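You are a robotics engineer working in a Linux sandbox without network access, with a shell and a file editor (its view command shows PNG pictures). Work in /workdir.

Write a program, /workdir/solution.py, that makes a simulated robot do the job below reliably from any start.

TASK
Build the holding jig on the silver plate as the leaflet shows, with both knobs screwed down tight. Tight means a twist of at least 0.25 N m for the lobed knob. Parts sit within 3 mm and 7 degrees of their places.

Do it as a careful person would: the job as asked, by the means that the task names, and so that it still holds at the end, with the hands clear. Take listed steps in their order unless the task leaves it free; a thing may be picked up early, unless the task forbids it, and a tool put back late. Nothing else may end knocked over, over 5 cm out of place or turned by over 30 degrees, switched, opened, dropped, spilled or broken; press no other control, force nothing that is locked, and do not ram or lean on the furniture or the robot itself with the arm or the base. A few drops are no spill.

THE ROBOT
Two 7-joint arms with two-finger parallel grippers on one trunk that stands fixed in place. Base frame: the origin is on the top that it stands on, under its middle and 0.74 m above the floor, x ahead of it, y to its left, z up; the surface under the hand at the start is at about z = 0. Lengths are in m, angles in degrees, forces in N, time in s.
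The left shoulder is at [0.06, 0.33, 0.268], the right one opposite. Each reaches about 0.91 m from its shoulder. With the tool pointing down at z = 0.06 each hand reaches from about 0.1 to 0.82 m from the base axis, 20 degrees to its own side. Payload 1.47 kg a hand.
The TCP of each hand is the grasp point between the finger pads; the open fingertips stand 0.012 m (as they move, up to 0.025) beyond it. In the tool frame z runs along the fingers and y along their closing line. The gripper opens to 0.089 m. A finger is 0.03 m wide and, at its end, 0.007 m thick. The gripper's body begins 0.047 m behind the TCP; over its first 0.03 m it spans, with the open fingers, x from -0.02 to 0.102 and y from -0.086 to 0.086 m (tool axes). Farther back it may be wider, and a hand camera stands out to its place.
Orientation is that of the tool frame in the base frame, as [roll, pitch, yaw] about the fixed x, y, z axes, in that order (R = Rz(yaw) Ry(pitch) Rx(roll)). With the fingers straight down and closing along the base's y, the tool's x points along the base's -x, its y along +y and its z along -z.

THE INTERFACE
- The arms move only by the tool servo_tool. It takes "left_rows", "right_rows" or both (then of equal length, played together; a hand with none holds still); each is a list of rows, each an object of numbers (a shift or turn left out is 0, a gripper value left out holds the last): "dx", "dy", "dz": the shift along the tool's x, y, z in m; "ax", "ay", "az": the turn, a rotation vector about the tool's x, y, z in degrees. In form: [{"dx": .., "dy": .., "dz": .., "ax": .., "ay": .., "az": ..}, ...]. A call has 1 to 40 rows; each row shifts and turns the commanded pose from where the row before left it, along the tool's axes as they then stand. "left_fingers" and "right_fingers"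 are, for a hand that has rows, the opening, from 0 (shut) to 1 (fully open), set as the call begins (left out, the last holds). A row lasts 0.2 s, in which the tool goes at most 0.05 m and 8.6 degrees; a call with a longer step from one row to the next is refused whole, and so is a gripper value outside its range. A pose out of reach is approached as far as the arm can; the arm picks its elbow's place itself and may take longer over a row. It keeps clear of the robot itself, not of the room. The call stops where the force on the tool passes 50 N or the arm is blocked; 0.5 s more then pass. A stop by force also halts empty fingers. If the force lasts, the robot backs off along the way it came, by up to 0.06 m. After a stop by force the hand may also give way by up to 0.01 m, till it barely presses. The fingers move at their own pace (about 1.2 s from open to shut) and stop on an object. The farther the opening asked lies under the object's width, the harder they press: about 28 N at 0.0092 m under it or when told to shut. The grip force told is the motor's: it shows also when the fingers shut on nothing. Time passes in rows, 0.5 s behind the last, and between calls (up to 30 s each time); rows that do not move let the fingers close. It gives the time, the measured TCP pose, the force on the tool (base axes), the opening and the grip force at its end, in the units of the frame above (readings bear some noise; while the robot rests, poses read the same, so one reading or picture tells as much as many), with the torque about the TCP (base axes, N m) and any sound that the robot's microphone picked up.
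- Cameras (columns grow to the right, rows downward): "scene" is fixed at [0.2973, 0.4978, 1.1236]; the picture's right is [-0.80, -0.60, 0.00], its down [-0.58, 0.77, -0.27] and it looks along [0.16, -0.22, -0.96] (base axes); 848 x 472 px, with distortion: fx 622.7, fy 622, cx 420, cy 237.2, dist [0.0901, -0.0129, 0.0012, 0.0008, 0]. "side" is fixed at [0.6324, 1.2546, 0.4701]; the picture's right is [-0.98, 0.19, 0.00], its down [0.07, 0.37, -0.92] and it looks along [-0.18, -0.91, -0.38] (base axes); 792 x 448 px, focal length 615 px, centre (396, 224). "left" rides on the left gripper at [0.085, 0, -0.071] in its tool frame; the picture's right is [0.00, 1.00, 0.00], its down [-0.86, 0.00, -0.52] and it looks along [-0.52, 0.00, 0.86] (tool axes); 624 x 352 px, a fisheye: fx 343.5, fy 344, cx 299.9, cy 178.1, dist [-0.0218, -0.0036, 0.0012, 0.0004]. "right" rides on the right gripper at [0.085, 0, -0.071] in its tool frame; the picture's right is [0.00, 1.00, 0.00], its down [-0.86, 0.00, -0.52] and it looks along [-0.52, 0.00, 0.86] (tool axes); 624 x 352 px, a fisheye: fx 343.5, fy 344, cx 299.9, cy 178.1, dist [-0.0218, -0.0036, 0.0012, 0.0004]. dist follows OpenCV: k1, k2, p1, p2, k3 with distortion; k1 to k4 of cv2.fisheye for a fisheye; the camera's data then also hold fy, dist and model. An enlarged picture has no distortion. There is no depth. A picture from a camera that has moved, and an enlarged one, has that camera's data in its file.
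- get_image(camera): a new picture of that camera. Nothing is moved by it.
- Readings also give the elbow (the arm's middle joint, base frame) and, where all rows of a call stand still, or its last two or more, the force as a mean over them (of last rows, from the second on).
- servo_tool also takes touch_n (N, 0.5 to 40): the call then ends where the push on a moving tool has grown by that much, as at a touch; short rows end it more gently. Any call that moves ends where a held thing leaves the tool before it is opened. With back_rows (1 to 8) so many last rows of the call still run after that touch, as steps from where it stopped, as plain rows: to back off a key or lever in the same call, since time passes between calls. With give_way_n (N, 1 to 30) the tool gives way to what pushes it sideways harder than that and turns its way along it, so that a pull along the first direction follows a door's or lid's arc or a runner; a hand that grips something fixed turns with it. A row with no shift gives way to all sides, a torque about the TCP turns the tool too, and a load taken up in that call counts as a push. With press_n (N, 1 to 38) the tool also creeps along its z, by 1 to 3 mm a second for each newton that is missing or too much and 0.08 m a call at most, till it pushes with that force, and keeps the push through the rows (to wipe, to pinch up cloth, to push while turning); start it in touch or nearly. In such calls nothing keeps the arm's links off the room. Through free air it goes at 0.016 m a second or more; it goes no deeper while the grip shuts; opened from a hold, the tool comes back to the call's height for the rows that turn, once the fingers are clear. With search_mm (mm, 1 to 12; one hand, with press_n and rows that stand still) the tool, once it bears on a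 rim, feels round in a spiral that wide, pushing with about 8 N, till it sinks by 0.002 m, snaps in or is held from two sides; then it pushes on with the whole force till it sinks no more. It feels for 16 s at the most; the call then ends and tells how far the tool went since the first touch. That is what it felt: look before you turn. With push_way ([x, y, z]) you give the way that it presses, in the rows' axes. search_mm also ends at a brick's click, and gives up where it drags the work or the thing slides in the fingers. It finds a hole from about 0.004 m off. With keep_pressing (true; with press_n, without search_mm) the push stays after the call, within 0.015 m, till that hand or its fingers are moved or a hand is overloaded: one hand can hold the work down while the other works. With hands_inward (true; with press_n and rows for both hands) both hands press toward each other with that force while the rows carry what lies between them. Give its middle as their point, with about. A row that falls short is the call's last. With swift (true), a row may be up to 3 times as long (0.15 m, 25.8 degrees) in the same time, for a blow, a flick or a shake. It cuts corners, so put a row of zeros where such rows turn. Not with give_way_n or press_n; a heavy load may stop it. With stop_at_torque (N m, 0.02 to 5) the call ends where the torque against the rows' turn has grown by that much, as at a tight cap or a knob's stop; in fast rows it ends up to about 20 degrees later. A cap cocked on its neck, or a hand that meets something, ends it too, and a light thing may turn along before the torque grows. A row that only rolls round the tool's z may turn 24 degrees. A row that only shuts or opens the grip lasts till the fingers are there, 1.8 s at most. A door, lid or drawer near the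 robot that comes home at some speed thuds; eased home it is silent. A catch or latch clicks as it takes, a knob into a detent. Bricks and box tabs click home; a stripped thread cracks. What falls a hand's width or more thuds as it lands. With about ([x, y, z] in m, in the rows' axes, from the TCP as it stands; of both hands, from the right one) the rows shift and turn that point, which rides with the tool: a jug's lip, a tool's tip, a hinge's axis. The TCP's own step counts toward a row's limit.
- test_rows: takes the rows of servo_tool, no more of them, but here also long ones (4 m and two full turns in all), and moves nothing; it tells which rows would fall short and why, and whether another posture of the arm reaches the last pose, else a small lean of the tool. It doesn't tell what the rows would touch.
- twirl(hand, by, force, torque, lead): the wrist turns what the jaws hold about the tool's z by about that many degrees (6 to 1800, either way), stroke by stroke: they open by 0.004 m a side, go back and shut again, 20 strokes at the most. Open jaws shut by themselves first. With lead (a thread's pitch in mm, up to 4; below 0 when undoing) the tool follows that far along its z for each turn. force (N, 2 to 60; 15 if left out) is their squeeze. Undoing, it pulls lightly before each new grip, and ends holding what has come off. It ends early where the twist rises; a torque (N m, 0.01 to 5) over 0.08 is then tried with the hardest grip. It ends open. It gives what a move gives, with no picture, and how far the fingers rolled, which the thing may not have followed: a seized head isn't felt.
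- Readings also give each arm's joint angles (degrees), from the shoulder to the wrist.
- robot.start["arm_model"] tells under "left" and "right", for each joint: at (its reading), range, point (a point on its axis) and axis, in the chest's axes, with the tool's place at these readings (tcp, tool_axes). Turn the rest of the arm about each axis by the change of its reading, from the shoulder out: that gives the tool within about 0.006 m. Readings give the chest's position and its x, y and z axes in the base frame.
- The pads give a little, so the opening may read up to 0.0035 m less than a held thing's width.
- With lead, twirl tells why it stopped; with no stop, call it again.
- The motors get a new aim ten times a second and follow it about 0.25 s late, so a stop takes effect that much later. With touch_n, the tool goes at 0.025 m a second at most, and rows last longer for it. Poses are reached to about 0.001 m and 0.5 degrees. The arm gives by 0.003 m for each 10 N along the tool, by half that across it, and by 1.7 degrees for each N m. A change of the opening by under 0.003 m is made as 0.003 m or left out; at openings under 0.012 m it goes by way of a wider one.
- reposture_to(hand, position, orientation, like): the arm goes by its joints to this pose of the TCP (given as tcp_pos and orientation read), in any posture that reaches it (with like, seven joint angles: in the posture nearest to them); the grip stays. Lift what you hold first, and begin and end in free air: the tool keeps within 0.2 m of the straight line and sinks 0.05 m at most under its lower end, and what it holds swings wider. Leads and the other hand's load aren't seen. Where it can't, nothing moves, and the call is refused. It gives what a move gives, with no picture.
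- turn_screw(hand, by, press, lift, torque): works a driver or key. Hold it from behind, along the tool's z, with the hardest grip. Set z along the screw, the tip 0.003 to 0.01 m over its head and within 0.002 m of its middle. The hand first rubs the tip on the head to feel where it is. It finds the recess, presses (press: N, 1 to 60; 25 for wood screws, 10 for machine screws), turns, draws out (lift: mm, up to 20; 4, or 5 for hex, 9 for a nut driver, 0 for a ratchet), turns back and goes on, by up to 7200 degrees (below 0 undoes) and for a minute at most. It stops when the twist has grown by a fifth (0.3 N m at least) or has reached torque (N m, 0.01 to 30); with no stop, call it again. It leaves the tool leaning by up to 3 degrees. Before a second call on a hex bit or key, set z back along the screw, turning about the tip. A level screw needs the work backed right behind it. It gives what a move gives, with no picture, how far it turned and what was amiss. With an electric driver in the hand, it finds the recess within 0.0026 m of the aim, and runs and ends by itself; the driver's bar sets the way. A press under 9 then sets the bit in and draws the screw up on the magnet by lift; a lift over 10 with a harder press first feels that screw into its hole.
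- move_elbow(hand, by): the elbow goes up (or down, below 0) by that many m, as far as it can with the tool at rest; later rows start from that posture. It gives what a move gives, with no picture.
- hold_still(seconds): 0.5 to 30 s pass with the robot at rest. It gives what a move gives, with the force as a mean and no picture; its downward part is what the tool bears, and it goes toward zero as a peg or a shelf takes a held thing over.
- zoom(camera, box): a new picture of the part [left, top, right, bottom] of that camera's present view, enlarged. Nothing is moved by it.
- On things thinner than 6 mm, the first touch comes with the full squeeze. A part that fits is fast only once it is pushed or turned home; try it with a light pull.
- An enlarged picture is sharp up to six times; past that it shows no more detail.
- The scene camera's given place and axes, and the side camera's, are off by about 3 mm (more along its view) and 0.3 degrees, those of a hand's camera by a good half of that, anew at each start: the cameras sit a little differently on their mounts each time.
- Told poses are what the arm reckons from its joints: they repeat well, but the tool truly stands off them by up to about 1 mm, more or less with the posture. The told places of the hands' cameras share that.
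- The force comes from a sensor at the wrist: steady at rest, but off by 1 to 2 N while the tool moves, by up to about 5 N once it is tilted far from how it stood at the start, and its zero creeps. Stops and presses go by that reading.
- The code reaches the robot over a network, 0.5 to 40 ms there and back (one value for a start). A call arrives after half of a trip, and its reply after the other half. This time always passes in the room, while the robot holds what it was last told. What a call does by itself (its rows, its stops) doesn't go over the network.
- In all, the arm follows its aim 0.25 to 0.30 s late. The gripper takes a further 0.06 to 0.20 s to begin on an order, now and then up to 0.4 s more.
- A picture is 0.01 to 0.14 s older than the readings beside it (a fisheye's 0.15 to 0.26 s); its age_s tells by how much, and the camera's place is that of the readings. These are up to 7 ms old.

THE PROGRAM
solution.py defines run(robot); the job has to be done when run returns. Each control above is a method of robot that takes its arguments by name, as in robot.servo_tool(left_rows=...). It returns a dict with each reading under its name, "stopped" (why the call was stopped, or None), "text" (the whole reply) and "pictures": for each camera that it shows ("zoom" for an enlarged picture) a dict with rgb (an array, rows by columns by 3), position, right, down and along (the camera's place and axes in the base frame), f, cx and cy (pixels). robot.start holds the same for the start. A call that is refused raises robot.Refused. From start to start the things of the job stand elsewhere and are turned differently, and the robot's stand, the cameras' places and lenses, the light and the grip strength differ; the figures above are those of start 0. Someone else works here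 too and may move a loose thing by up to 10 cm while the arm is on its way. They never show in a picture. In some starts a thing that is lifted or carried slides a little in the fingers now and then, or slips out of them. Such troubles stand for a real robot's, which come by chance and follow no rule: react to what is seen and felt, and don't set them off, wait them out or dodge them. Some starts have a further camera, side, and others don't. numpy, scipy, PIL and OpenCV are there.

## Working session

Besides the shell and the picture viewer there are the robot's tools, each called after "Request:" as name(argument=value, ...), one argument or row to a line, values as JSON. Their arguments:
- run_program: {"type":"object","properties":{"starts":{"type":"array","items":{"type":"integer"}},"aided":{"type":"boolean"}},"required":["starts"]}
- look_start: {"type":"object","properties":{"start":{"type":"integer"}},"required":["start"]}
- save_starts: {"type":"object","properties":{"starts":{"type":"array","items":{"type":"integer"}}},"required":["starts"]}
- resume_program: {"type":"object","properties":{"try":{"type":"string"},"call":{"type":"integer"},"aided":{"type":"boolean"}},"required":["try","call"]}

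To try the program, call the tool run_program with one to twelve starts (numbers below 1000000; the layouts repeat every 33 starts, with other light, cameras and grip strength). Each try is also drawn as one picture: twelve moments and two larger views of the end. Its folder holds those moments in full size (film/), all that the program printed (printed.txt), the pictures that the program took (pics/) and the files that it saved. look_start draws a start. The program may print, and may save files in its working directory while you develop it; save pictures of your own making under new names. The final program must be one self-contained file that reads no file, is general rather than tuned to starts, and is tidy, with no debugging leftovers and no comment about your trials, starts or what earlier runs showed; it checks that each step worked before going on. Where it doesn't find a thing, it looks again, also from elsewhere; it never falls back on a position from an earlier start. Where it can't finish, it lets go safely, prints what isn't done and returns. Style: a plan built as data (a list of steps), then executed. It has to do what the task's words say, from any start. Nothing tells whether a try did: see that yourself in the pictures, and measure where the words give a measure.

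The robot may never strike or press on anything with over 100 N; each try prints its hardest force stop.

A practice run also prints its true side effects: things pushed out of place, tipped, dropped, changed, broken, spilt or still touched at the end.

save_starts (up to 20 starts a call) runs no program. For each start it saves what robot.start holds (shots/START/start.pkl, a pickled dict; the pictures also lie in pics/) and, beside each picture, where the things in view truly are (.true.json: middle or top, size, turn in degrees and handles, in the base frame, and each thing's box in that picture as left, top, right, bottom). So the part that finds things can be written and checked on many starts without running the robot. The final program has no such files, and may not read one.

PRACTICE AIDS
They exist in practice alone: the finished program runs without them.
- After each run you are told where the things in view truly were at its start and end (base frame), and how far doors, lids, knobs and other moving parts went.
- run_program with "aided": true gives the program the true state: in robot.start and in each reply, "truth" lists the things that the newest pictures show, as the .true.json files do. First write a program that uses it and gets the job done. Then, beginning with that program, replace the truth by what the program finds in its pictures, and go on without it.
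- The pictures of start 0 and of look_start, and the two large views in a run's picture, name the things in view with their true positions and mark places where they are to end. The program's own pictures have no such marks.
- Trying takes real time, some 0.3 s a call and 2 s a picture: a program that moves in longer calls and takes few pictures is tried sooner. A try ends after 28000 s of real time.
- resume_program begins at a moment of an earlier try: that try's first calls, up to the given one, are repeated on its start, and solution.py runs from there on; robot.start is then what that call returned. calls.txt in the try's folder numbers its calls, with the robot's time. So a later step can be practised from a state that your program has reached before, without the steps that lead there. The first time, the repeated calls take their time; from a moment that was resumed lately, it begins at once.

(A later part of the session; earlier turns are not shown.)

View /workdir/v/a.png

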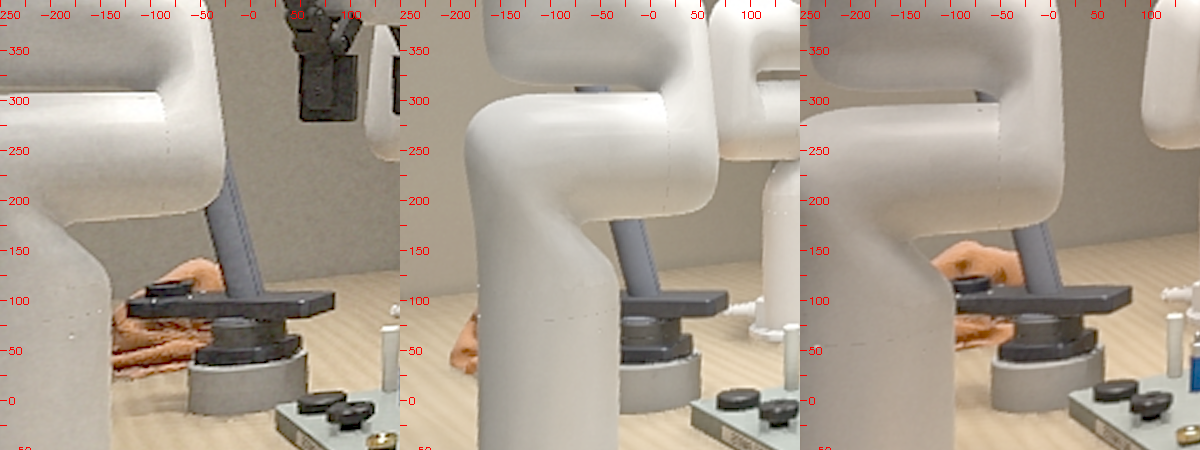

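```bash
cd /workdir; ls; wc -l src/*; cat src/a_geometry.py
```

```text
devlib.py
dump.py
exp.py
k0.py
meas.py
mont.py
pics
rect.py
runs
shots
solution.py
src
start0
t.py
truth.py
v
  222 src/a_geometry.py
  262 src/c_vision.py
  484 total
"""Builds the holding jig on the silver plate, in the order of the leaflet.

Every thing on the bench has a small solid model.  Models are fitted to the edges in the hand
camera's pictures, grasps and paths are checked against a height map made of the same models,
and parts are seated by feel.  The left arm does the work; the right arm keeps out of its way.
"""
from dataclasses import dataclass, field
from functools import cached_property
from itertools import product

import cv2
import numpy as np
from scipy.optimize import least_squares
from scipy.spatial import ConvexHull
from scipy.spatial.transform import Rotation

MM = 0.001
UP = np.array([0.0, 0.0, 1.0])


class Setback(Exception):
    """A step did not work out and may be tried again."""


# ---------------------------------------------------------------------------------------------
# Poses (4 x 4 matrices) and solid models
# ---------------------------------------------------------------------------------------------

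def shift(x=0.0, y=0.0, z=0.0):
    pose = np.eye(4)
    pose[:3, 3] = x, y, z
    return pose


def at(x=0.0, y=0.0, z=0.0):
    """A shift given in millimetres."""
    return shift(x * MM, y * MM, z * MM)


def spin(rotation_vector):
    pose = np.eye(4)
    pose[:3, :3] = cv2.Rodrigues(np.asarray(rotation_vector, float))[0]
    return pose


def turn(axis, degrees):
    return spin(np.eye(3)["xyz".index(axis)] * np.radians(degrees))


def inverse(pose):
    result = np.eye(4)
    result[:3, :3] = pose[:3, :3].T
    result[:3, 3] = -pose[:3, :3].T @ pose[:3, 3]
    return result


def carry(pose, points):
    return np.asarray(points) @ pose[:3, :3].T + pose[:3, 3]


def unit(vectors):
    vectors = np.asarray(vectors, float)
    return vectors / (np.linalg.norm(vectors, axis=-1, keepdims=True) + 1e-12)


def angle_between(a, b):
    return np.degrees(np.arccos(np.clip(unit(a) @ unit(b), -1.0, 1.0)))


def rotation_between(a, b):
    """Rotation vector (radians, in a's axes) that turns pose a into pose b."""
    return Rotation.from_matrix(a[:3, :3].T @ b[:3, :3]).as_rotvec()


def nudge(pose, pivot, step):
    """The pose shifted by step[:3] and turned by step[3:] about a point."""
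    return shift(*(pivot + step[:3])) @ spin(step[3:]) @ shift(*-pivot) @ pose


def spread(starts, ends, spacing):
    """Points along line segments, and for each point the index of its segment."""
    counts = np.maximum(1, np.round(np.linalg.norm(ends - starts, axis=1) / spacing)).astype(int)
    index = np.repeat(np.arange(len(starts)), counts)
    along = (np.arange(len(index)) - (np.cumsum(counts) - counts)[index] + 0.5) / counts[index]
    return starts[index] + along[:, None] * (ends - starts)[index], index


class Solid:
    """A nearly convex body, skinned over a stack of rings that are given in millimetres."""

    def __init__(self, rings, colour, pose=np.eye(4)):
        self.rings = carry(pose, np.asarray(rings, float) * MM)
        self.colour = colour
        self.corners = self.rings.reshape(-1, 3)
        hull = ConvexHull(self.corners)
        self.planes = np.unique(hull.equations.round(6), axis=0)
        self.volume = hull.volume
        self.centre = (self.corners.min(0) + self.corners.max(0)) / 2
        self.radius = np.linalg.norm(self.corners - self.centre, axis=1).max()

    def segments(self):
        """The mesh's edges: starts, ends, and the normals of the faces on either side."""
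        rings, middle = self.rings, self.corners.mean(0)
        ahead = np.roll(rings, -1, axis=1)
        sides = unit(np.cross(ahead[1:] - rings[:-1], rings[1:] - ahead[:-1]))
        sides *= np.sign(np.sum(sides * (rings[1:] - middle), axis=-1, keepdims=True))
        cap = unit(np.cross(rings[0], ahead[0]).sum(0))
        cap = np.broadcast_to(cap * np.sign(cap @ (rings[0].mean(0) - middle)), rings[:1].shape)
        faces = np.concatenate([cap, sides, -cap])
        pairs = ((rings, rings[:-1]), (ahead, rings[1:]), (faces[:-1], sides),
                 (faces[1:], np.roll(sides, 1, axis=1)))
        return [np.concatenate(pair).reshape(-1, 3) for pair in pairs]

    def skin(self, spacing):
        """Points all over the surface."""
        rings = self.rings
        stack = np.concatenate([rings[:1] * 0 + rings[0].mean(0), rings,
                                rings[:1] * 0 + rings[-1].mean(0)])
        loops = []
        for a, b in zip(stack[:-1], stack[1:]):
            count = int(np.linalg.norm(b - a, axis=1).max() / spacing) + 2
            loops.extend(np.linspace(a, b, count))
        loops = np.array(loops)
        points = spread(loops.reshape(-1, 3), np.roll(loops, -1, axis=1).reshape(-1, 3), spacing)[0]
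        points = np.vstack([self.corners, points])
        return points[np.unique(np.round(points / (0.7 * spacing)), axis=0, return_index=True)[1]]

    def crossed(self, origins, rays, first=0.0, last=1.0):
        """Which of the lines origin + t * ray run through the solid for first < t < last."""
        depth = origins @ self.planes[:, :3].T + self.planes[:, 3] + 0.2 * MM
        rate = rays @ self.planes[:, :3].T
        t = -depth / np.where(np.abs(rate) < 1e-12, 1e-12, rate)
        enter = np.where(rate <= -1e-12, t, first).max(1, initial=first)
        leave = np.where(rate > -1e-12, t, last).min(1, initial=last)
        return enter < leave


def circle(radius, z, count=32):
    angles = np.arange(count) * 2 * np.pi / count
    return np.c_[radius * np.cos(angles), radius * np.sin(angles), np.full(count, float(z))]


def lathe(profile, colour, pose=np.eye(4), count=32):
    """A turned solid from (radius, height) pairs."""
    return Solid([circle(radius, z, count) for radius, z in profile], colour, pose)


def slab(outline, low, high, colour, pose=np.eye(4)):
    """A polygon in the xy plane, drawn out from one height to another."""
    return Solid([[(x, y, z) for x, y in outline] for z in (low, high)], colour, pose)


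def block(xs, ys, zs, colour, pose=np.eye(4)):
    outline = [(xs[0], ys[0]), (xs[1], ys[0]), (xs[1], ys[1]), (xs[0], ys[1])]
    return slab(outline, *zs, colour, pose)


def pin(radius, x=0.0, length=11.0):
    """A steel dowel under a part's foot."""
    profile = [(radius - 1.3, -length), (radius, 1.4 - length), (radius, 0)]
    return lathe(profile, "metal", at(x), 16)


def bore(radius, chamfer, pose):
    """The rims of a hole that opens along the z axis of a pose."""
    rims = [circle(radius + chamfer, 0), circle(radius, -chamfer)]
    return [(carry(pose, rim * MM), pose[:3, 2]) for rim in rims[:2 if chamfer else 1]]


class Model:
    """Solids and hole rims, with points along their edges for matching to pictures."""

    def __init__(self, solids, rims=(), spacing=1.5 * MM):
        self.solids = solids
        self.corners = np.vstack([solid.corners for solid in solids])
        self.centre = (self.corners.min(0) + self.corners.max(0)) / 2
        self.radius = np.linalg.norm(self.corners - self.centre, axis=1).max()
        groups = [solid.segments() for solid in solids]
        groups += [[rim, np.roll(rim, -1, axis=0)] + [np.tile(normal, (len(rim), 1))] * 2
                   for rim, normal in rims]
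        owner = np.concatenate([np.full(len(group[0]), i) for i, group in enumerate(groups)])
        starts, ends, left, right = (np.vstack(column) for column in zip(*groups))
        self.points, index = spread(starts, ends, spacing)
        self.tangents = unit(ends - starts)[index]
        self.left, self.right, self.owner = left[index], right[index], owner[index]
        self.is_rim = self.owner >= len(solids)
        self.is_crease = np.sum(self.left * self.right, axis=1) < np.cos(np.radians(28))
        length = np.linalg.norm(ends - starts, axis=1) / np.bincount(index)
        self.share = np.minimum(length[index] / spacing, 1.0)

    @cached_property
    def skin(self):
        return np.vstack([solid.skin(3 * MM) for solid in self.solids])

    def hides(self, points, rays, first=0.0, last=1.0, owner=None):
        """Which lines of sight (in the model's frame) the solids block, but for a point's own."""
        hidden = np.zeros(len(points), bool)
        directions = unit(rays)
        for i, solid in enumerate(self.solids):
            near = np.linalg.norm(np.cross(solid.centre - points, directions), axis=1) < solid.radius
            near &= ~hidden if owner is None else ~hidden & (owner != i)
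            if near.any():
                hidden[near] = solid.crossed(points[near], rays[near], first, last)
        return hidden


@dataclass(eq=False)
class Thing:
    """A model at a pose in the base frame."""
    model: Model
    pose: np.ndarray
    name: str = ""

    @property
    def centre(self):
        return carry(self.pose, self.model.centre)

    def hides(self, points, eye):
        back = inverse(self.pose)
        points = carry(back, points)
        return self.model.hides(points, carry(back, eye) - points)
```

```bash
cd /workdir; cat src/c_vision.py; cat devlib.py
```

```text
# ---------------------------------------------------------------------------------------------
# Pictures, and fitting models to them
# ---------------------------------------------------------------------------------------------

class Camera:
    """Where a camera stands (x right, y down, z along its view) and how its lens draws."""

    def __init__(self, picture, pose=None):
        if pose is None:
            axes = np.column_stack([picture[key] for key in ("right", "down", "along")])
            pose = shift(*picture["position"])
            pose[:3, :3] = Rotation.from_matrix(axes).as_matrix()
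        self.pose = pose
        self.picture = picture
        self.focal = np.array([picture["f"], picture.get("fy", picture["f"])], float)
        self.middle = np.array([picture["cx"], picture["cy"]], float)
        self.size = np.array(picture["rgb"].shape[1::-1])

    @property
    def eye(self):
        return self.pose[:3, 3]

    def project(self, points):
        local = (np.asarray(points) - self.eye) @ self.pose[:3, :3]
        lens = self.picture.get("model")
        if lens == "fisheye":
            off_axis = np.hypot(local[..., 0], local[..., 1]) + 1e-12
            angle = np.arctan2(off_axis, local[..., 2])
            bent = angle * np.polyval([*self.picture["dist"][::-1], 1], np.minimum(angle, 1.3) ** 2)
            return local[..., :2] * (bent / off_axis)[..., None] * self.focal + self.middle
        flat = local[..., :2] / np.maximum(local[..., 2:], 1e-3)
        if lens is not None:
            k1, k2, p1, p2, k3 = self.picture["dist"]
            x, y = flat[..., 0], flat[..., 1]
            r2 = np.minimum(x * x + y * y, 2.0)
            gain = 1 + r2 * (k1 + r2 * (k2 + r2 * k3))
            flat = np.stack([x * gain + 2 * p1 * x * y + p2 * (r2 + 2 * x * x),
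                             y * gain + p1 * (r2 + 2 * y * y) + 2 * p2 * x * y], axis=-1)
        return flat * self.focal + self.middle

    def shows(self, pixels, border=2):
        return np.all((pixels > border) & (pixels < self.size - border), axis=-1)

    def pixels_per_metre(self, point):
        return self.focal[0] / np.linalg.norm(point - self.eye)


def sample(image, pixels):
    """Image values at pixel places (a grid of them), zero outside."""
    grid = (pixels - 0.5).astype(np.float32)
    return cv2.remap(image, grid[..., 0], grid[..., 1], cv2.INTER_LINEAR)


def ramp(values, low, high):
    return np.clip((values - low) / (high - low), 0.0, 1.0)


def blueness(rgb):
    return ramp((rgb[..., 2] - rgb[..., 0]) / (rgb[..., 2] + rgb[..., 0] + 12), 0.10, 0.26)


DIRECTIONS = 8
COLOUR_MAPS = {"blue": DIRECTIONS, "black": DIRECTIONS + 2, "pale": DIRECTIONS + 4}


class View(Camera):
    """A picture, with the things that were in front of the camera when it was taken."""

    def __init__(self, picture, pose=None, screens=()):
        super().__init__(picture, pose)
        self.screens = list(screens)
        self.rgb = picture["rgb"].astype(np.float32)
        self.level = max(float(np.percentile(self.rgb.mean(2), 70)), 30.0)
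        self.tone = np.log(self.rgb / self.level + 0.2)

    @cached_property
    def half_maps(self):
        return self.maps(0.5)

    def maps(self, scale):
        """Shrunken maps of edges by direction, then of each colour and its absence."""
        def shrunk(image):
            return cv2.resize(image, None, fx=scale, fy=scale, interpolation=cv2.INTER_AREA)

        tone, rgb = cv2.GaussianBlur(shrunk(self.tone), (0, 0), 0.6), shrunk(self.rgb)
        gx, gy = (cv2.Sobel(tone, cv2.CV_32F, *order, scale=0.125) for order in ((1, 0), (0, 1)))
        strength = np.sqrt(np.mean(gx * gx + gy * gy, axis=2)) + 1e-6
        layers = []
        for angle in np.arange(DIRECTIONS) * np.pi / DIRECTIONS:
            across = np.sqrt(np.mean((gx * np.cos(angle) + gy * np.sin(angle)) ** 2, axis=2))
            edge = (across / strength) ** 6 * strength / (strength + 0.05)
            layers.append(cv2.GaussianBlur(edge.astype(np.float32), (0, 0), 0.7))
        blue = blueness(rgb)
        black = ramp(rgb.mean(2) / self.level, 0.62, 0.42) * (1 - blue)
        pale = 1 - np.maximum(blue, black)
        return np.array(layers + [blue, 1 - blue, black, 1 - black, pale, 1 - pale], np.float32)


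@dataclass
class Edges:
    """The edge points of a model that a view shows."""
    index: np.ndarray
    points: np.ndarray
    pixels: np.ndarray
    normals: np.ndarray
    outline: np.ndarray
    weights: np.ndarray


def visible_edges(model, pose, view, screens=(), every=1):
    eye = carry(inverse(pose), view.eye)
    rays = eye - model.points
    left, right = (np.einsum("ij,ij->i", rays, n) > 0 for n in (model.left, model.right))
    index = np.flatnonzero((left != right) | (left & (model.is_crease | model.is_rim)))[::every]
    index = index[view.shows(view.project(carry(pose, model.points[index])), 4)]
    index = index[~model.hides(model.points[index], rays[index], owner=model.owner[index])]
    for screen in (*view.screens, *screens):
        index = index[~screen.hides(carry(pose, model.points[index]), view.eye)]
    local = model.points[index]
    outward = unit(np.cross(model.tangents[index], rays[index]))
    outward *= np.where(np.einsum("ij,ij->i", outward, model.left[index] + model.right[index]) < 0,
                        -1.0, 1.0)[:, None]
    beside = local + 1.2 * MM * outward
    outline = (left != right)[index] & ~model.hides(beside, eye - beside, first=-1.0)
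    points = carry(pose, local)
    pixels = view.project(points)
    along = unit(view.project(carry(pose, local + 0.1 * MM * model.tangents[index])) - pixels)
    normals = along[:, ::-1] * (1, -1)
    normals *= np.where(np.sum(normals * (view.project(carry(pose, beside)) - pixels), 1) < 0,
                        -1.0, 1.0)[:, None]
    foreshortened = np.linalg.norm(np.cross(model.tangents[index], unit(rays[index])), axis=1)
    weights = np.where(outline, 1.0, np.where(model.is_rim[index], 0.8, 0.4))
    return Edges(index, points, pixels, normals, outline,
                 weights * model.share[index] * foreshortened)


def template(model, edges, pixels_per_mm):
    """Pixel places, map numbers and weights that say what a model looks like in a view."""
    angle = np.arctan2(edges.normals[:, 1], edges.normals[:, 0])
    places, layers = [edges.pixels], [np.round(angle / np.pi * DIRECTIONS).astype(int) % DIRECTIONS]
    weights = [edges.weights]
    colours = np.array([solid.colour for solid in model.solids] + [""])
    colours = colours[np.minimum(model.owner[edges.index], len(model.solids))]
    for colour, layer in COLOUR_MAPS.items():
        chosen = edges.outline & (colours == colour)
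        sides = ((-1.5, 0), (-4.0, 0), (2.0, 1)) if colour != "pale" else ((-2.0, 0),)
        for reach, absent in sides:
            places.append(edges.pixels[chosen] + edges.normals[chosen] * reach * pixels_per_mm)
            layers.append(np.full(chosen.sum(), layer + absent))
            weights.append(edges.weights[chosen] * (0.5 if absent else 0.25))
    return np.vstack(places), np.concatenate(layers), np.concatenate(weights)


def search(model, views, poses, offsets, screens=(), grain=1.0 * MM, keep=1, every=1):
    """Tries every pose at every offset, and returns the best as (score, pose) pairs."""
    scores = np.zeros((len(poses), len(offsets)))
    totals = np.zeros(len(poses))
    centre = carry(poses[0], model.centre)
    for view in views:
        density = view.pixels_per_metre(centre)
        scale = min(1.0, 1.0 / (density * grain))
        moves = np.round((view.project(centre + offsets) - view.project(centre)) * scale).astype(int)
        moves, back = np.unique(moves, axis=0, return_inverse=True)
        pad = int(np.abs(moves).max() + 5 * MM * density * scale) + 2
        maps = np.pad(view.maps(scale), ((0, 0), (pad, pad), (pad, pad)))
        _, height, width = maps.shape
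        steps = moves[:, 1] * width + moves[:, 0]
        for i, pose in enumerate(poses):
            edges = visible_edges(model, pose, view, screens, every)
            places, layers, weights = template(model, edges, density * MM)
            column, row = (np.floor(places * scale).astype(int) + pad).T
            cells = (layers * height + row) * width + column
            scores[i] += (maps.ravel()[steps[:, None] + cells] @ weights)[back.ravel()]
            totals[i] += weights.sum()
    scores /= totals[:, None] + 8.0 / every
    best = scores.argmax(1)
    order = np.argsort(-scores.max(1))[:keep]
    return [(scores[i, best[i]], shift(*offsets[best[i]]) @ poses[i]) for i in order]


def find_edges(view, edges, reach):
    """For each edge point: how far off (pixels) the picture's edge lies, and how clear it is."""
    if not len(edges.pixels):
        return np.zeros(0), np.zeros(0)
    density = view.pixels_per_metre(edges.points.mean(0))
    step = max(0.5, reach * density / 10)
    offsets = np.arange(-14, 15) * step
    across = edges.pixels[:, None] + offsets[None, :, None] * edges.normals[:, None]
    along = edges.normals[:, None, ::-1] * (1, -1) * max(1.0, 0.3 * MM * density)
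    profile = np.mean([sample(view.tone, across + k * along) for k in (-1.5, -0.5, 0.5, 1.5)], 0)
    profile = cv2.GaussianBlur(profile, (7, 1), max(0.7, 0.8 / step))
    slope = np.sqrt(np.mean((profile[:, 4:] - profile[:, :-4]) ** 2, axis=2))
    slope[~view.shows(across[:, 2:-2], 2 + 2 * step)] = 0
    before, middle, after = slope[:, :-2], slope[:, 1:-1], slope[:, 2:]
    offsets = offsets[3:-3]
    merit = np.sqrt(middle) * ((middle >= before) & (middle > after))
    best = (merit * np.exp(-0.5 * (offsets / (6 * step)) ** 2)).argmax(1)
    rows = np.arange(len(best))
    a, b, c = before[rows, best], middle[rows, best], after[rows, best]
    fine = np.clip((a - c) / (2 * np.minimum(a - 2 * b + c, -1e-6)), -0.5, 0.5)
    return offsets[best] + fine * step, ramp(b, 0.04, 0.2) * (merit[rows, best] > 0)


def freedom(millimetres, degrees, frame=np.eye(4)):
    """How firmly a fit is tied to its first guess, from the leeway along a frame's axes."""
    leeway = np.r_[np.multiply(millimetres, MM), np.radians(degrees)]
    axes = np.kron(np.eye(2), frame[:3, :3])
    return axes @ np.diag(leeway ** -2.0) @ axes.T


def fit(things, views, ties, screens=(), reaches=(2.5, 1.5, 1.0, 0.7, 0.5), guess=None):
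    """Moves things, as one rigid body, onto the edges in the views; returns that motion.

    The motion is tied to none at all; its search may begin at a guess.
    """
    pivot = np.mean([thing.centre for thing in things], axis=0)
    state = np.zeros(6)
    if guess is not None:
        state = np.r_[carry(guess, pivot) - pivot, rotation_between(np.eye(4), guess)]
    for reach in reaches:
        rows, misses, weights = [], [], []
        motion = nudge(np.eye(4), pivot, state)
        moved = [Thing(thing.model, motion @ thing.pose) for thing in things]
        for view, thing in product(views, moved):
            others = [other for other in moved if other is not thing]
            edges = visible_edges(thing.model, thing.pose, view, (*screens, *others))
            offsets, clarity = find_edges(view, edges, reach * MM)
            slopes = np.column_stack([
                np.sum((view.project(edges.points + 1e-5 * axis) - edges.pixels) * edges.normals, 1)
                for axis in np.eye(3)]) / 1e-5
            density = np.linalg.norm(slopes, axis=1)
            slopes /= density[:, None]
            rows.append(np.c_[slopes, np.cross(edges.points - pivot - state[:3], slopes)])
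            misses.append(offsets / density)
            weights.append(edges.weights * clarity)
        rows, misses, weights = np.vstack(rows), np.concatenate(misses), np.concatenate(weights)
        weights *= 30 * len(views) / max(weights.sum(), 30 * len(views)) / (0.2 * MM) ** 2
        step = np.zeros(6)
        for _ in range(5):
            robust = weights / (1 + ((misses - rows @ step) / (0.35 * reach * MM)) ** 2) ** 2
            step = np.linalg.solve(rows.T * robust @ rows + ties, rows.T * robust @ misses - ties @ state)
        state += step
    return nudge(np.eye(4), pivot, state)


def agreement(thing, views, screens=()):
    """The share of a thing's edges and colours that the views bear out, from 0 to 1."""
    found = total = 0.0
    for view in views:
        edges = visible_edges(thing.model, thing.pose, view, screens)
        density = view.pixels_per_metre(thing.centre)
        offsets, clarity = find_edges(view, edges, 1.0 * MM)
        close = np.exp(-0.5 * (offsets / max(0.45 * MM * density, 0.7)) ** 2)
        places, layers, weights = template(thing.model, edges, density * MM)
        count = len(offsets)
        cells = np.clip(places[count:] * 0.5, 0, view.size // 2 - 1).astype(int)
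        colours = view.half_maps[layers[count:], cells[:, 1], cells[:, 0]]
        found += weights @ np.r_[close * clarity, colours]
        total += weights.sum()
    return found / (total + 8.0)

import numpy as np, cv2, pickle, time
from scipy.spatial.transform import Rotation as Rot
def rpy(o): return Rot.from_euler('xyz',o,degrees=True).as_matrix()
def rz(a): return Rot.from_euler('z',a,degrees=True).as_matrix()
def ry(a): return Rot.from_euler('y',a,degrees=True).as_matrix()
def rx(a): return Rot.from_euler('x',a,degrees=True).as_matrix()
DOWN=np.diag([-1.,1,-1])
def down(yaw,lean=0):
    # yaw: heading in which the hand camera looks; lean>0: fingers point toward the heading
    return rz(yaw)@ry(-lean)@DOWN
class Hand:
    def __init__(s,robot,side):
        s.r=robot;s.side=side;s.last=robot.start
    def pose(s):
        return np.array(s.last[s.side+'_tcp_pos']),rpy(s.last[s.side+'_orientation'])
    def rows(s,p,R,step=0.04,turn=7.5,fr=None):
        p0,R0=fr or s.pose()
        rv=Rot.from_matrix(R0.T@R).as_rotvec()
        n=max(1,int(np.ceil(max(np.linalg.norm(p-p0)/step,np.degrees(np.linalg.norm(rv))/turn))))
        out=[];Rc=R0
        for i in range(n):
            d=Rc.T@(np.array(p)-p0)/n;a=np.degrees(rv)/n
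            out.append(dict(dx=d[0],dy=d[1],dz=d[2],ax=a[0],ay=a[1],az=a[2]))
            Rc=Rc@Rot.from_rotvec(rv/n).as_matrix()
        return [{k:float(v) for k,v in r.items()} for r in out]
    def servo(s,rows,fingers=None,**kw):
        kw[s.side+'_rows']=rows
        if fingers is not None: kw[s.side+'_fingers']=fingers
        s.last=s.r.servo_tool(**kw)
        if s.last['stopped']: print('STOP',s.last['stopped'][:70])
        return s.last
    def go(s,p,R=None,fingers=None,step=0.04,**kw):
        p=np.array(p,float)
        if R is None: R=s.pose()[1]
        rows=s.rows(p,R,step)
        for i in range(0,len(rows),40):
            s.servo(rows[i:i+40],fingers,**kw)
        q,Q=s.pose()
        pass
        return s.last
    def grip(s,o,n=7):
        s.servo([{}]*n,o); return s.last
def project(cam,P):
    P=np.atleast_2d(P)-cam['position']
    x=P@cam['right'];y=P@cam['down'];z=P@cam['along']
    m=cam.get('model');fy=cam.get('fy',cam['f'])
    if m=='fisheye':
        r=np.hypot(x,y)+1e-12;t=np.arctan2(r,z);k=cam['dist']
        td=t*(1+k[0]*t**2+k[1]*t**4+k[2]*t**6+k[3]*t**8);u=x/r*td;v=y/r*td
    else:
        u=x/z;v=y/z
        if m=='radial':
            k1,k2,p1,p2,k3=cam['dist'];r2=u*u+v*v;g=1+k1*r2+k2*r2**2+k3*r2**3
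            u,v=u*g+2*p1*u*v+p2*(r2+2*u*u),v*g+p1*(r2+2*v*v)+2*p2*u*v
    return np.c_[cam['cx']+cam['f']*u,cam['cy']+fy*v]
def zoom_at(robot,name,cam,P,half):
    c=project(cam,P)[0];h,w=cam['rgb'].shape[:2]
    hw=half;hh=half*h/w
    x=np.clip(c[0],hw,w-hw);y=np.clip(c[1],hh,h-hh)
    return robot.zoom(camera=name,box=[int(x-hw),int(y-hh),int(x+hw),int(y+hh)])['pictures']['zoom']
UP=np.hypot(.293,.0525);FO=np.hypot(.3425,.0775);AU=np.arctan2(.0525,.293);AF=np.arctan2(.0775,.3425)
def ik(p,R,side='left'):
    S=np.array([.06,.33 if side=='left' else -.33,.268]);sg=-1 if side=='left' else 1
    z=R[:,2];P=p-0.2468*z
    u=np.r_[(P-S)[:2],0];u-=z*(u@z);u/=np.linalg.norm(u)
    for i in range(20):
        W=P-0.076*u-S
        d=np.linalg.norm(W);reach=d;d=min(d,UP+FO-1e-6)
        az=np.arctan2(W[1],W[0]);rho=np.hypot(W[0],W[1])
        tw=np.arctan2(rho,W[2])
        a=np.arccos(np.clip((UP**2+d*d-FO**2)/(2*UP*d),-1,1));b=np.arccos(np.clip((FO**2+d*d-UP**2)/(2*FO*d),-1,1))
        q2=tw-a-AU;t=tw+b+AF;q4=t-q2
        f=np.array([np.sin(t)*np.cos(az),np.sin(t)*np.sin(az),np.cos(t)])
        a6=np.cross(f,z);a6/=np.linalg.norm(a6)
        un=-np.cross(a6,z)
        u=u+un;u/=np.linalg.norm(u)
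    n=np.array([-np.sin(az),np.cos(az),0])
    q5=np.arctan2(np.cross(n,a6)@f,n@a6);q6=np.arccos(f@z)
    q7=np.arctan2(np.cross(a6,-R[:,1])@z,a6@-R[:,1])
    return np.degrees([sg*az,q2,0,q4,sg*q5,q6,sg*q7]),reach
def fk(q,side='left'):
    sg=-1 if side=='left' else 1
    R=np.eye(3);p=np.array([.06,.33 if side=='left' else -.33,.268])
    R=rz(sg*q[0])@ry(q[1])@rz(sg*q[2]);p=p+R@[.0525,0,.293];R=R@ry(q[3])
    p=p+R@[-.0775,0,.3425];R=R@rz(sg*q[4])@ry(q[5]);p=p+R@[-.076,0,.2468]
    return p,R@rz(sg*q[6])@np.diag([-1,-1,1.])
CAM=np.array([0.085,0,-0.071]);ALONG=np.array([-0.517,0,0.856])
def repo(H,p,R):
    q,reach=ik(np.array(p,float),R,H.side)
    o=Rot.from_matrix(R).as_euler('xyz',degrees=True)
    t0=time.time();t=H.last['t']
    H.last=H.r.reposture_to(hand=H.side,position=[float(x) for x in p],orientation=[float(x) for x in o],like=[float(x) for x in q])
    a,A=H.pose()
    if H.last['stopped']: print('repo',q.round(0),round(reach,3),H.last[H.side+'_joint angles'],'err',((a-p)*1e3).round(1),np.degrees(Rot.from_matrix(R.T@A).magnitude()).round(2),'dt',round(H.last['t']-t,1),round(time.time()-t0,1),H.last['stopped'])
def viewpose(P,heading,dist,lean=0):
    R=down(heading,lean);return np.array(P)-R@(CAM+ALONG*dist),R
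def shot(H,P,half=None,name=None):
    cam=dict(H.r.start['pictures'][H.side]);s=H.r.start
    R0=rpy(s[H.side+'_orientation']);p0=np.array(s[H.side+'_tcp_pos']);p,R=H.pose()
    for k in('right','down','along'):cam[k]=R@R0.T@cam[k]
    cam['position']=p+R@R0.T@(cam['position']-p0)
    z=H.r.get_image(camera=H.side)['pictures'][H.side] if half is None else zoom_at(H.r,H.side,cam,P,half)
    z=dict(z);z['tcp']=p;z['R']=R;z['name']=name;z['q']=H.last[H.side+'_joint angles'];z['gap']=H.last[H.side+'_finger_gap']
    SHOTS.append(z);return z
SHOTS=[]
```

View /workdir/start0/pics/000_scene.png

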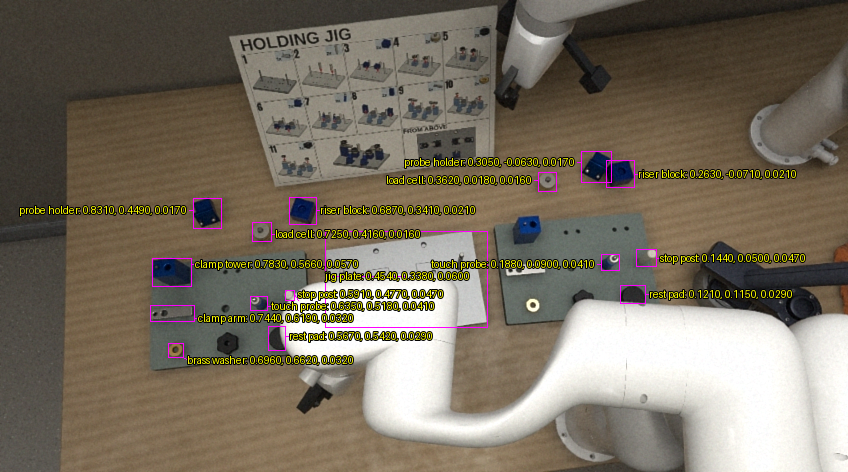

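```bash
cd /workdir; ls v | head -100; ls runs runs/005_start12 runs/006_start17; cat mont.py rect.py meas.py truth.py; cat exp.py
```

```text
a.png
b.png
m1.png
m2.png
z1.png
z2.png
runs:
002_start0
003_start0
004_start1
004_start14
004_start19
004_start4
005_start12
006_start17

runs/005_start12:
calls.txt
film
film.png
pics
printed.txt
shots.pkl
solution.py

runs/006_start17:
calls.txt
film
film.png
pics
printed.txt
shots.pkl
solution.py
import cv2,numpy as np,sys
def mont(files,cols,out,scale=1,labels=None):
    ims=[cv2.imread(f) for f in files]
    h=max(i.shape[0] for i in ims);w=max(i.shape[1] for i in ims)
    rows=(len(ims)+cols-1)//cols
    M=np.zeros((rows*h,cols*w,3),np.uint8)
    for k,i in enumerate(ims):
        if labels: cv2.putText(i,str(labels[k]),(5,20),0,0.7,(0,255,255),2)
        M[k//cols*h:k//cols*h+i.shape[0],k%cols*w:k%cols*w+i.shape[1]]=i
    if scale!=1: M=cv2.resize(M,None,fx=scale,fy=scale,interpolation=cv2.INTER_AREA if scale<1 else cv2.INTER_CUBIC)
    cv2.imwrite(out,M)
if __name__=='__main__':
    mont(sys.argv[4:],int(sys.argv[2]),sys.argv[1],float(sys.argv[3]))
from devlib import *
def rectify(cam,O,ex,ey,xr,yr,res):
    xs=np.arange(xr[0],xr[1],res);ys=np.arange(yr[1],yr[0],-res)
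    X,Y=np.meshgrid(xs,ys);P=O+X[...,None]*ex+Y[...,None]*ey
    uv=(project(cam,P.reshape(-1,3))-0.5).reshape(X.shape+(2,)).astype(np.float32)
    return cv2.remap(cam['rgb'],uv[...,0],uv[...,1],cv2.INTER_CUBIC)[...,::-1].copy()
def grid(im,xr,yr,res,step=0.01):
    for x in np.arange(np.ceil(xr[0]/step)*step,xr[1],step):
        u=int(round((x-xr[0])/res));cv2.line(im,(u,0),(u,6),(0,0,255),1)
        if round(x/step)%2==0:cv2.putText(im,f'{x*1e3:.0f}',(u-10,18),0,0.35,(0,0,255))
    for y in np.arange(np.ceil(yr[0]/step)*step,yr[1],step):
        v=int(round((yr[1]-y)/res));cv2.line(im,(0,v),(6,v),(0,0,255),1)
        if round(y/step)%2==0:cv2.putText(im,f'{y*1e3:.0f}',(8,v+4),0,0.35,(0,0,255))
    return im
from rect import *
def g(im): return (255*(im/255.)**0.5).astype(np.uint8)
def grid2(im,xr,yr,res):
    for x in np.arange(np.ceil(xr[0]/.005)*.005,xr[1],.005):
        u=int(round((x-xr[0])/res));cv2.line(im,(u,0),(u,8),(0,0,255),1)
        if round(x/.005)%2==0:cv2.putText(im,f'{x*1e3:.0f}',(u-10,20),0,0.4,(0,0,255))
    for y in np.arange(np.ceil(yr[0]/.005)*.005,yr[1],.005):
        v=int(round((yr[1]-y)/res));cv2.line(im,(0,v),(8,v),(0,0,255),1)
        if round(y/.005)%2==0:cv2.putText(im,f'{y*1e3:.0f}',(10,v+4),0,0.4,(0,0,255))
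    return im
import json,glob,pickle,numpy as np
def things(i):
    out=[]
    for f in sorted(glob.glob(f'shots/{i}/pics/*.true.json')):
        for t in json.load(open(f))['things']:
            if not any(o['name']==t['name'] and o['centre']==t['centre'] for o in out): out.append(t)
    return out
if __name__=='__main__':
  for i in range(20):
    s=pickle.load(open(f'shots/{i}/start.pkl','rb'))
    T=things(i)
    print('---',i,s['left_tcp_pos'],s['right_tcp_pos'],s['chest position'],list(s['pictures']), s['arm_model']['left']['point'][0],s['arm_model']['right']['point'][0])
    print('   ',' | '.join(f"{t['name'][:7]} {t['centre']} y{t['yaw']:.0f} t{t['tilt']}" for t in T if t['name'] in('jig plate','riser block','probe holder','load cell','stop post')))
    names=set(t['name'] for t in T)
  print(names)
def tip(gap): return 0.012+np.sqrt(.055**2-(.035465-(.0888-gap)/2)**2)-.042
def run(robot):
    L=Hand(robot,'left');Rr=Hand(robot,'right')
    T=robot.start['truth']
    Rr.go([0.25,-0.3,0.35])
    post=[t for t in T if t['name']=='stop post' and t['centre'][0]<0.3][0]
    yaw=post['yaw'];Rt=rz(yaw);O=np.array(post['centre'])-Rt@[.123,0,0];O[2]=0
    def near(n): 
        t=[t for t in T if t['name']==n and t['centre'][0]<0.45][0];return np.r_[t['centre'][:2],0],t['yaw']
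    side=robot.start['pictures']['side']
    items=[('holder',near('probe holder')[0],yaw+90,0.030,0.052),('cell',near('load cell')[0],yaw+90,0.032,0.012),('arm',O+Rt@[-.060,0,0],yaw+180,0.018,0.031)]
    show=np.array([0.50,0.66,0.30]);ray=show-side['position'];ray/=np.linalg.norm(ray)
    dn=np.array([0,0,-1.]);dn-=ray*(dn@ray);dn/=np.linalg.norm(dn)
    A=np.c_[ray,np.cross(dn,ray),dn]
    for k,(n,c,h,w,zt) in enumerate(items):
        R=down(h);p=c+[0,0,zt+tip(w)]
        if n=='holder': p=p+Rt@[0,.008,0]
        if n=='arm': R=down(yaw,-25)@rz(180)@rz(180);p=O+Rt@[-.058,0,.035]-R[:,2]*.018
        repo(L,np.r_[p[:2],0.2],R)
        for i in range(3):
            L.grip(min(1,(w+0.02)/0.0888),2)
            L.go(p+[0,0,0.07],R)
            L.go(p,R,step=0.015)
            r=L.grip(0,3);print(n,r['left_finger_gap'],r['left_finger_force'],r['left_force'])
            L.go(p+[0,0,0.03],R,step=0.01);r=L.go(np.r_[p[:2],0.25],R)
            if r['left_finger_gap']>0.01: break
        shot(L,None,None,n+'_hand')
        for j,Q in enumerate([A,A@rz(-90),A@ry(-80)]):
            P=show-Q[:,2]*0.03
            try:
                repo(L,P,Q)
            except robot.Refused as e: L.go(P,Q)
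            z=zoom_at(robot,'side',side,show,66);z['tcp'],z['R']=L.pose();z['name']=n+'_side%d'%j;SHOTS.append(z)
        d=np.array([0.34,0.48,0])+k*np.array([.035,.035,0])
        repo(L,d+[0,0,0.2],down(135));L.go(d+[0,0,0.095],down(135));L.go(d+[0,0,0.03],down(135),touch_n=5)
        L.grip((w+0.015)/0.0888,3);L.go(d+[0,0,0.25],down(135))
        pickle.dump(SHOTS,open('shots.pkl','wb'))
    P=np.array([.454,.338,.015])
    for h in(90,270):
      for x,y in[(-.044,.045),(.044,.045),(.044,-.057),(.108,.018)]:
        c=P+rz(-135)@[x,y,0]
        repo(L,*viewpose(c,h+45,0.26));shot(L,c,80,'plate')
    pickle.dump(SHOTS,open('shots.pkl','wb'))
```

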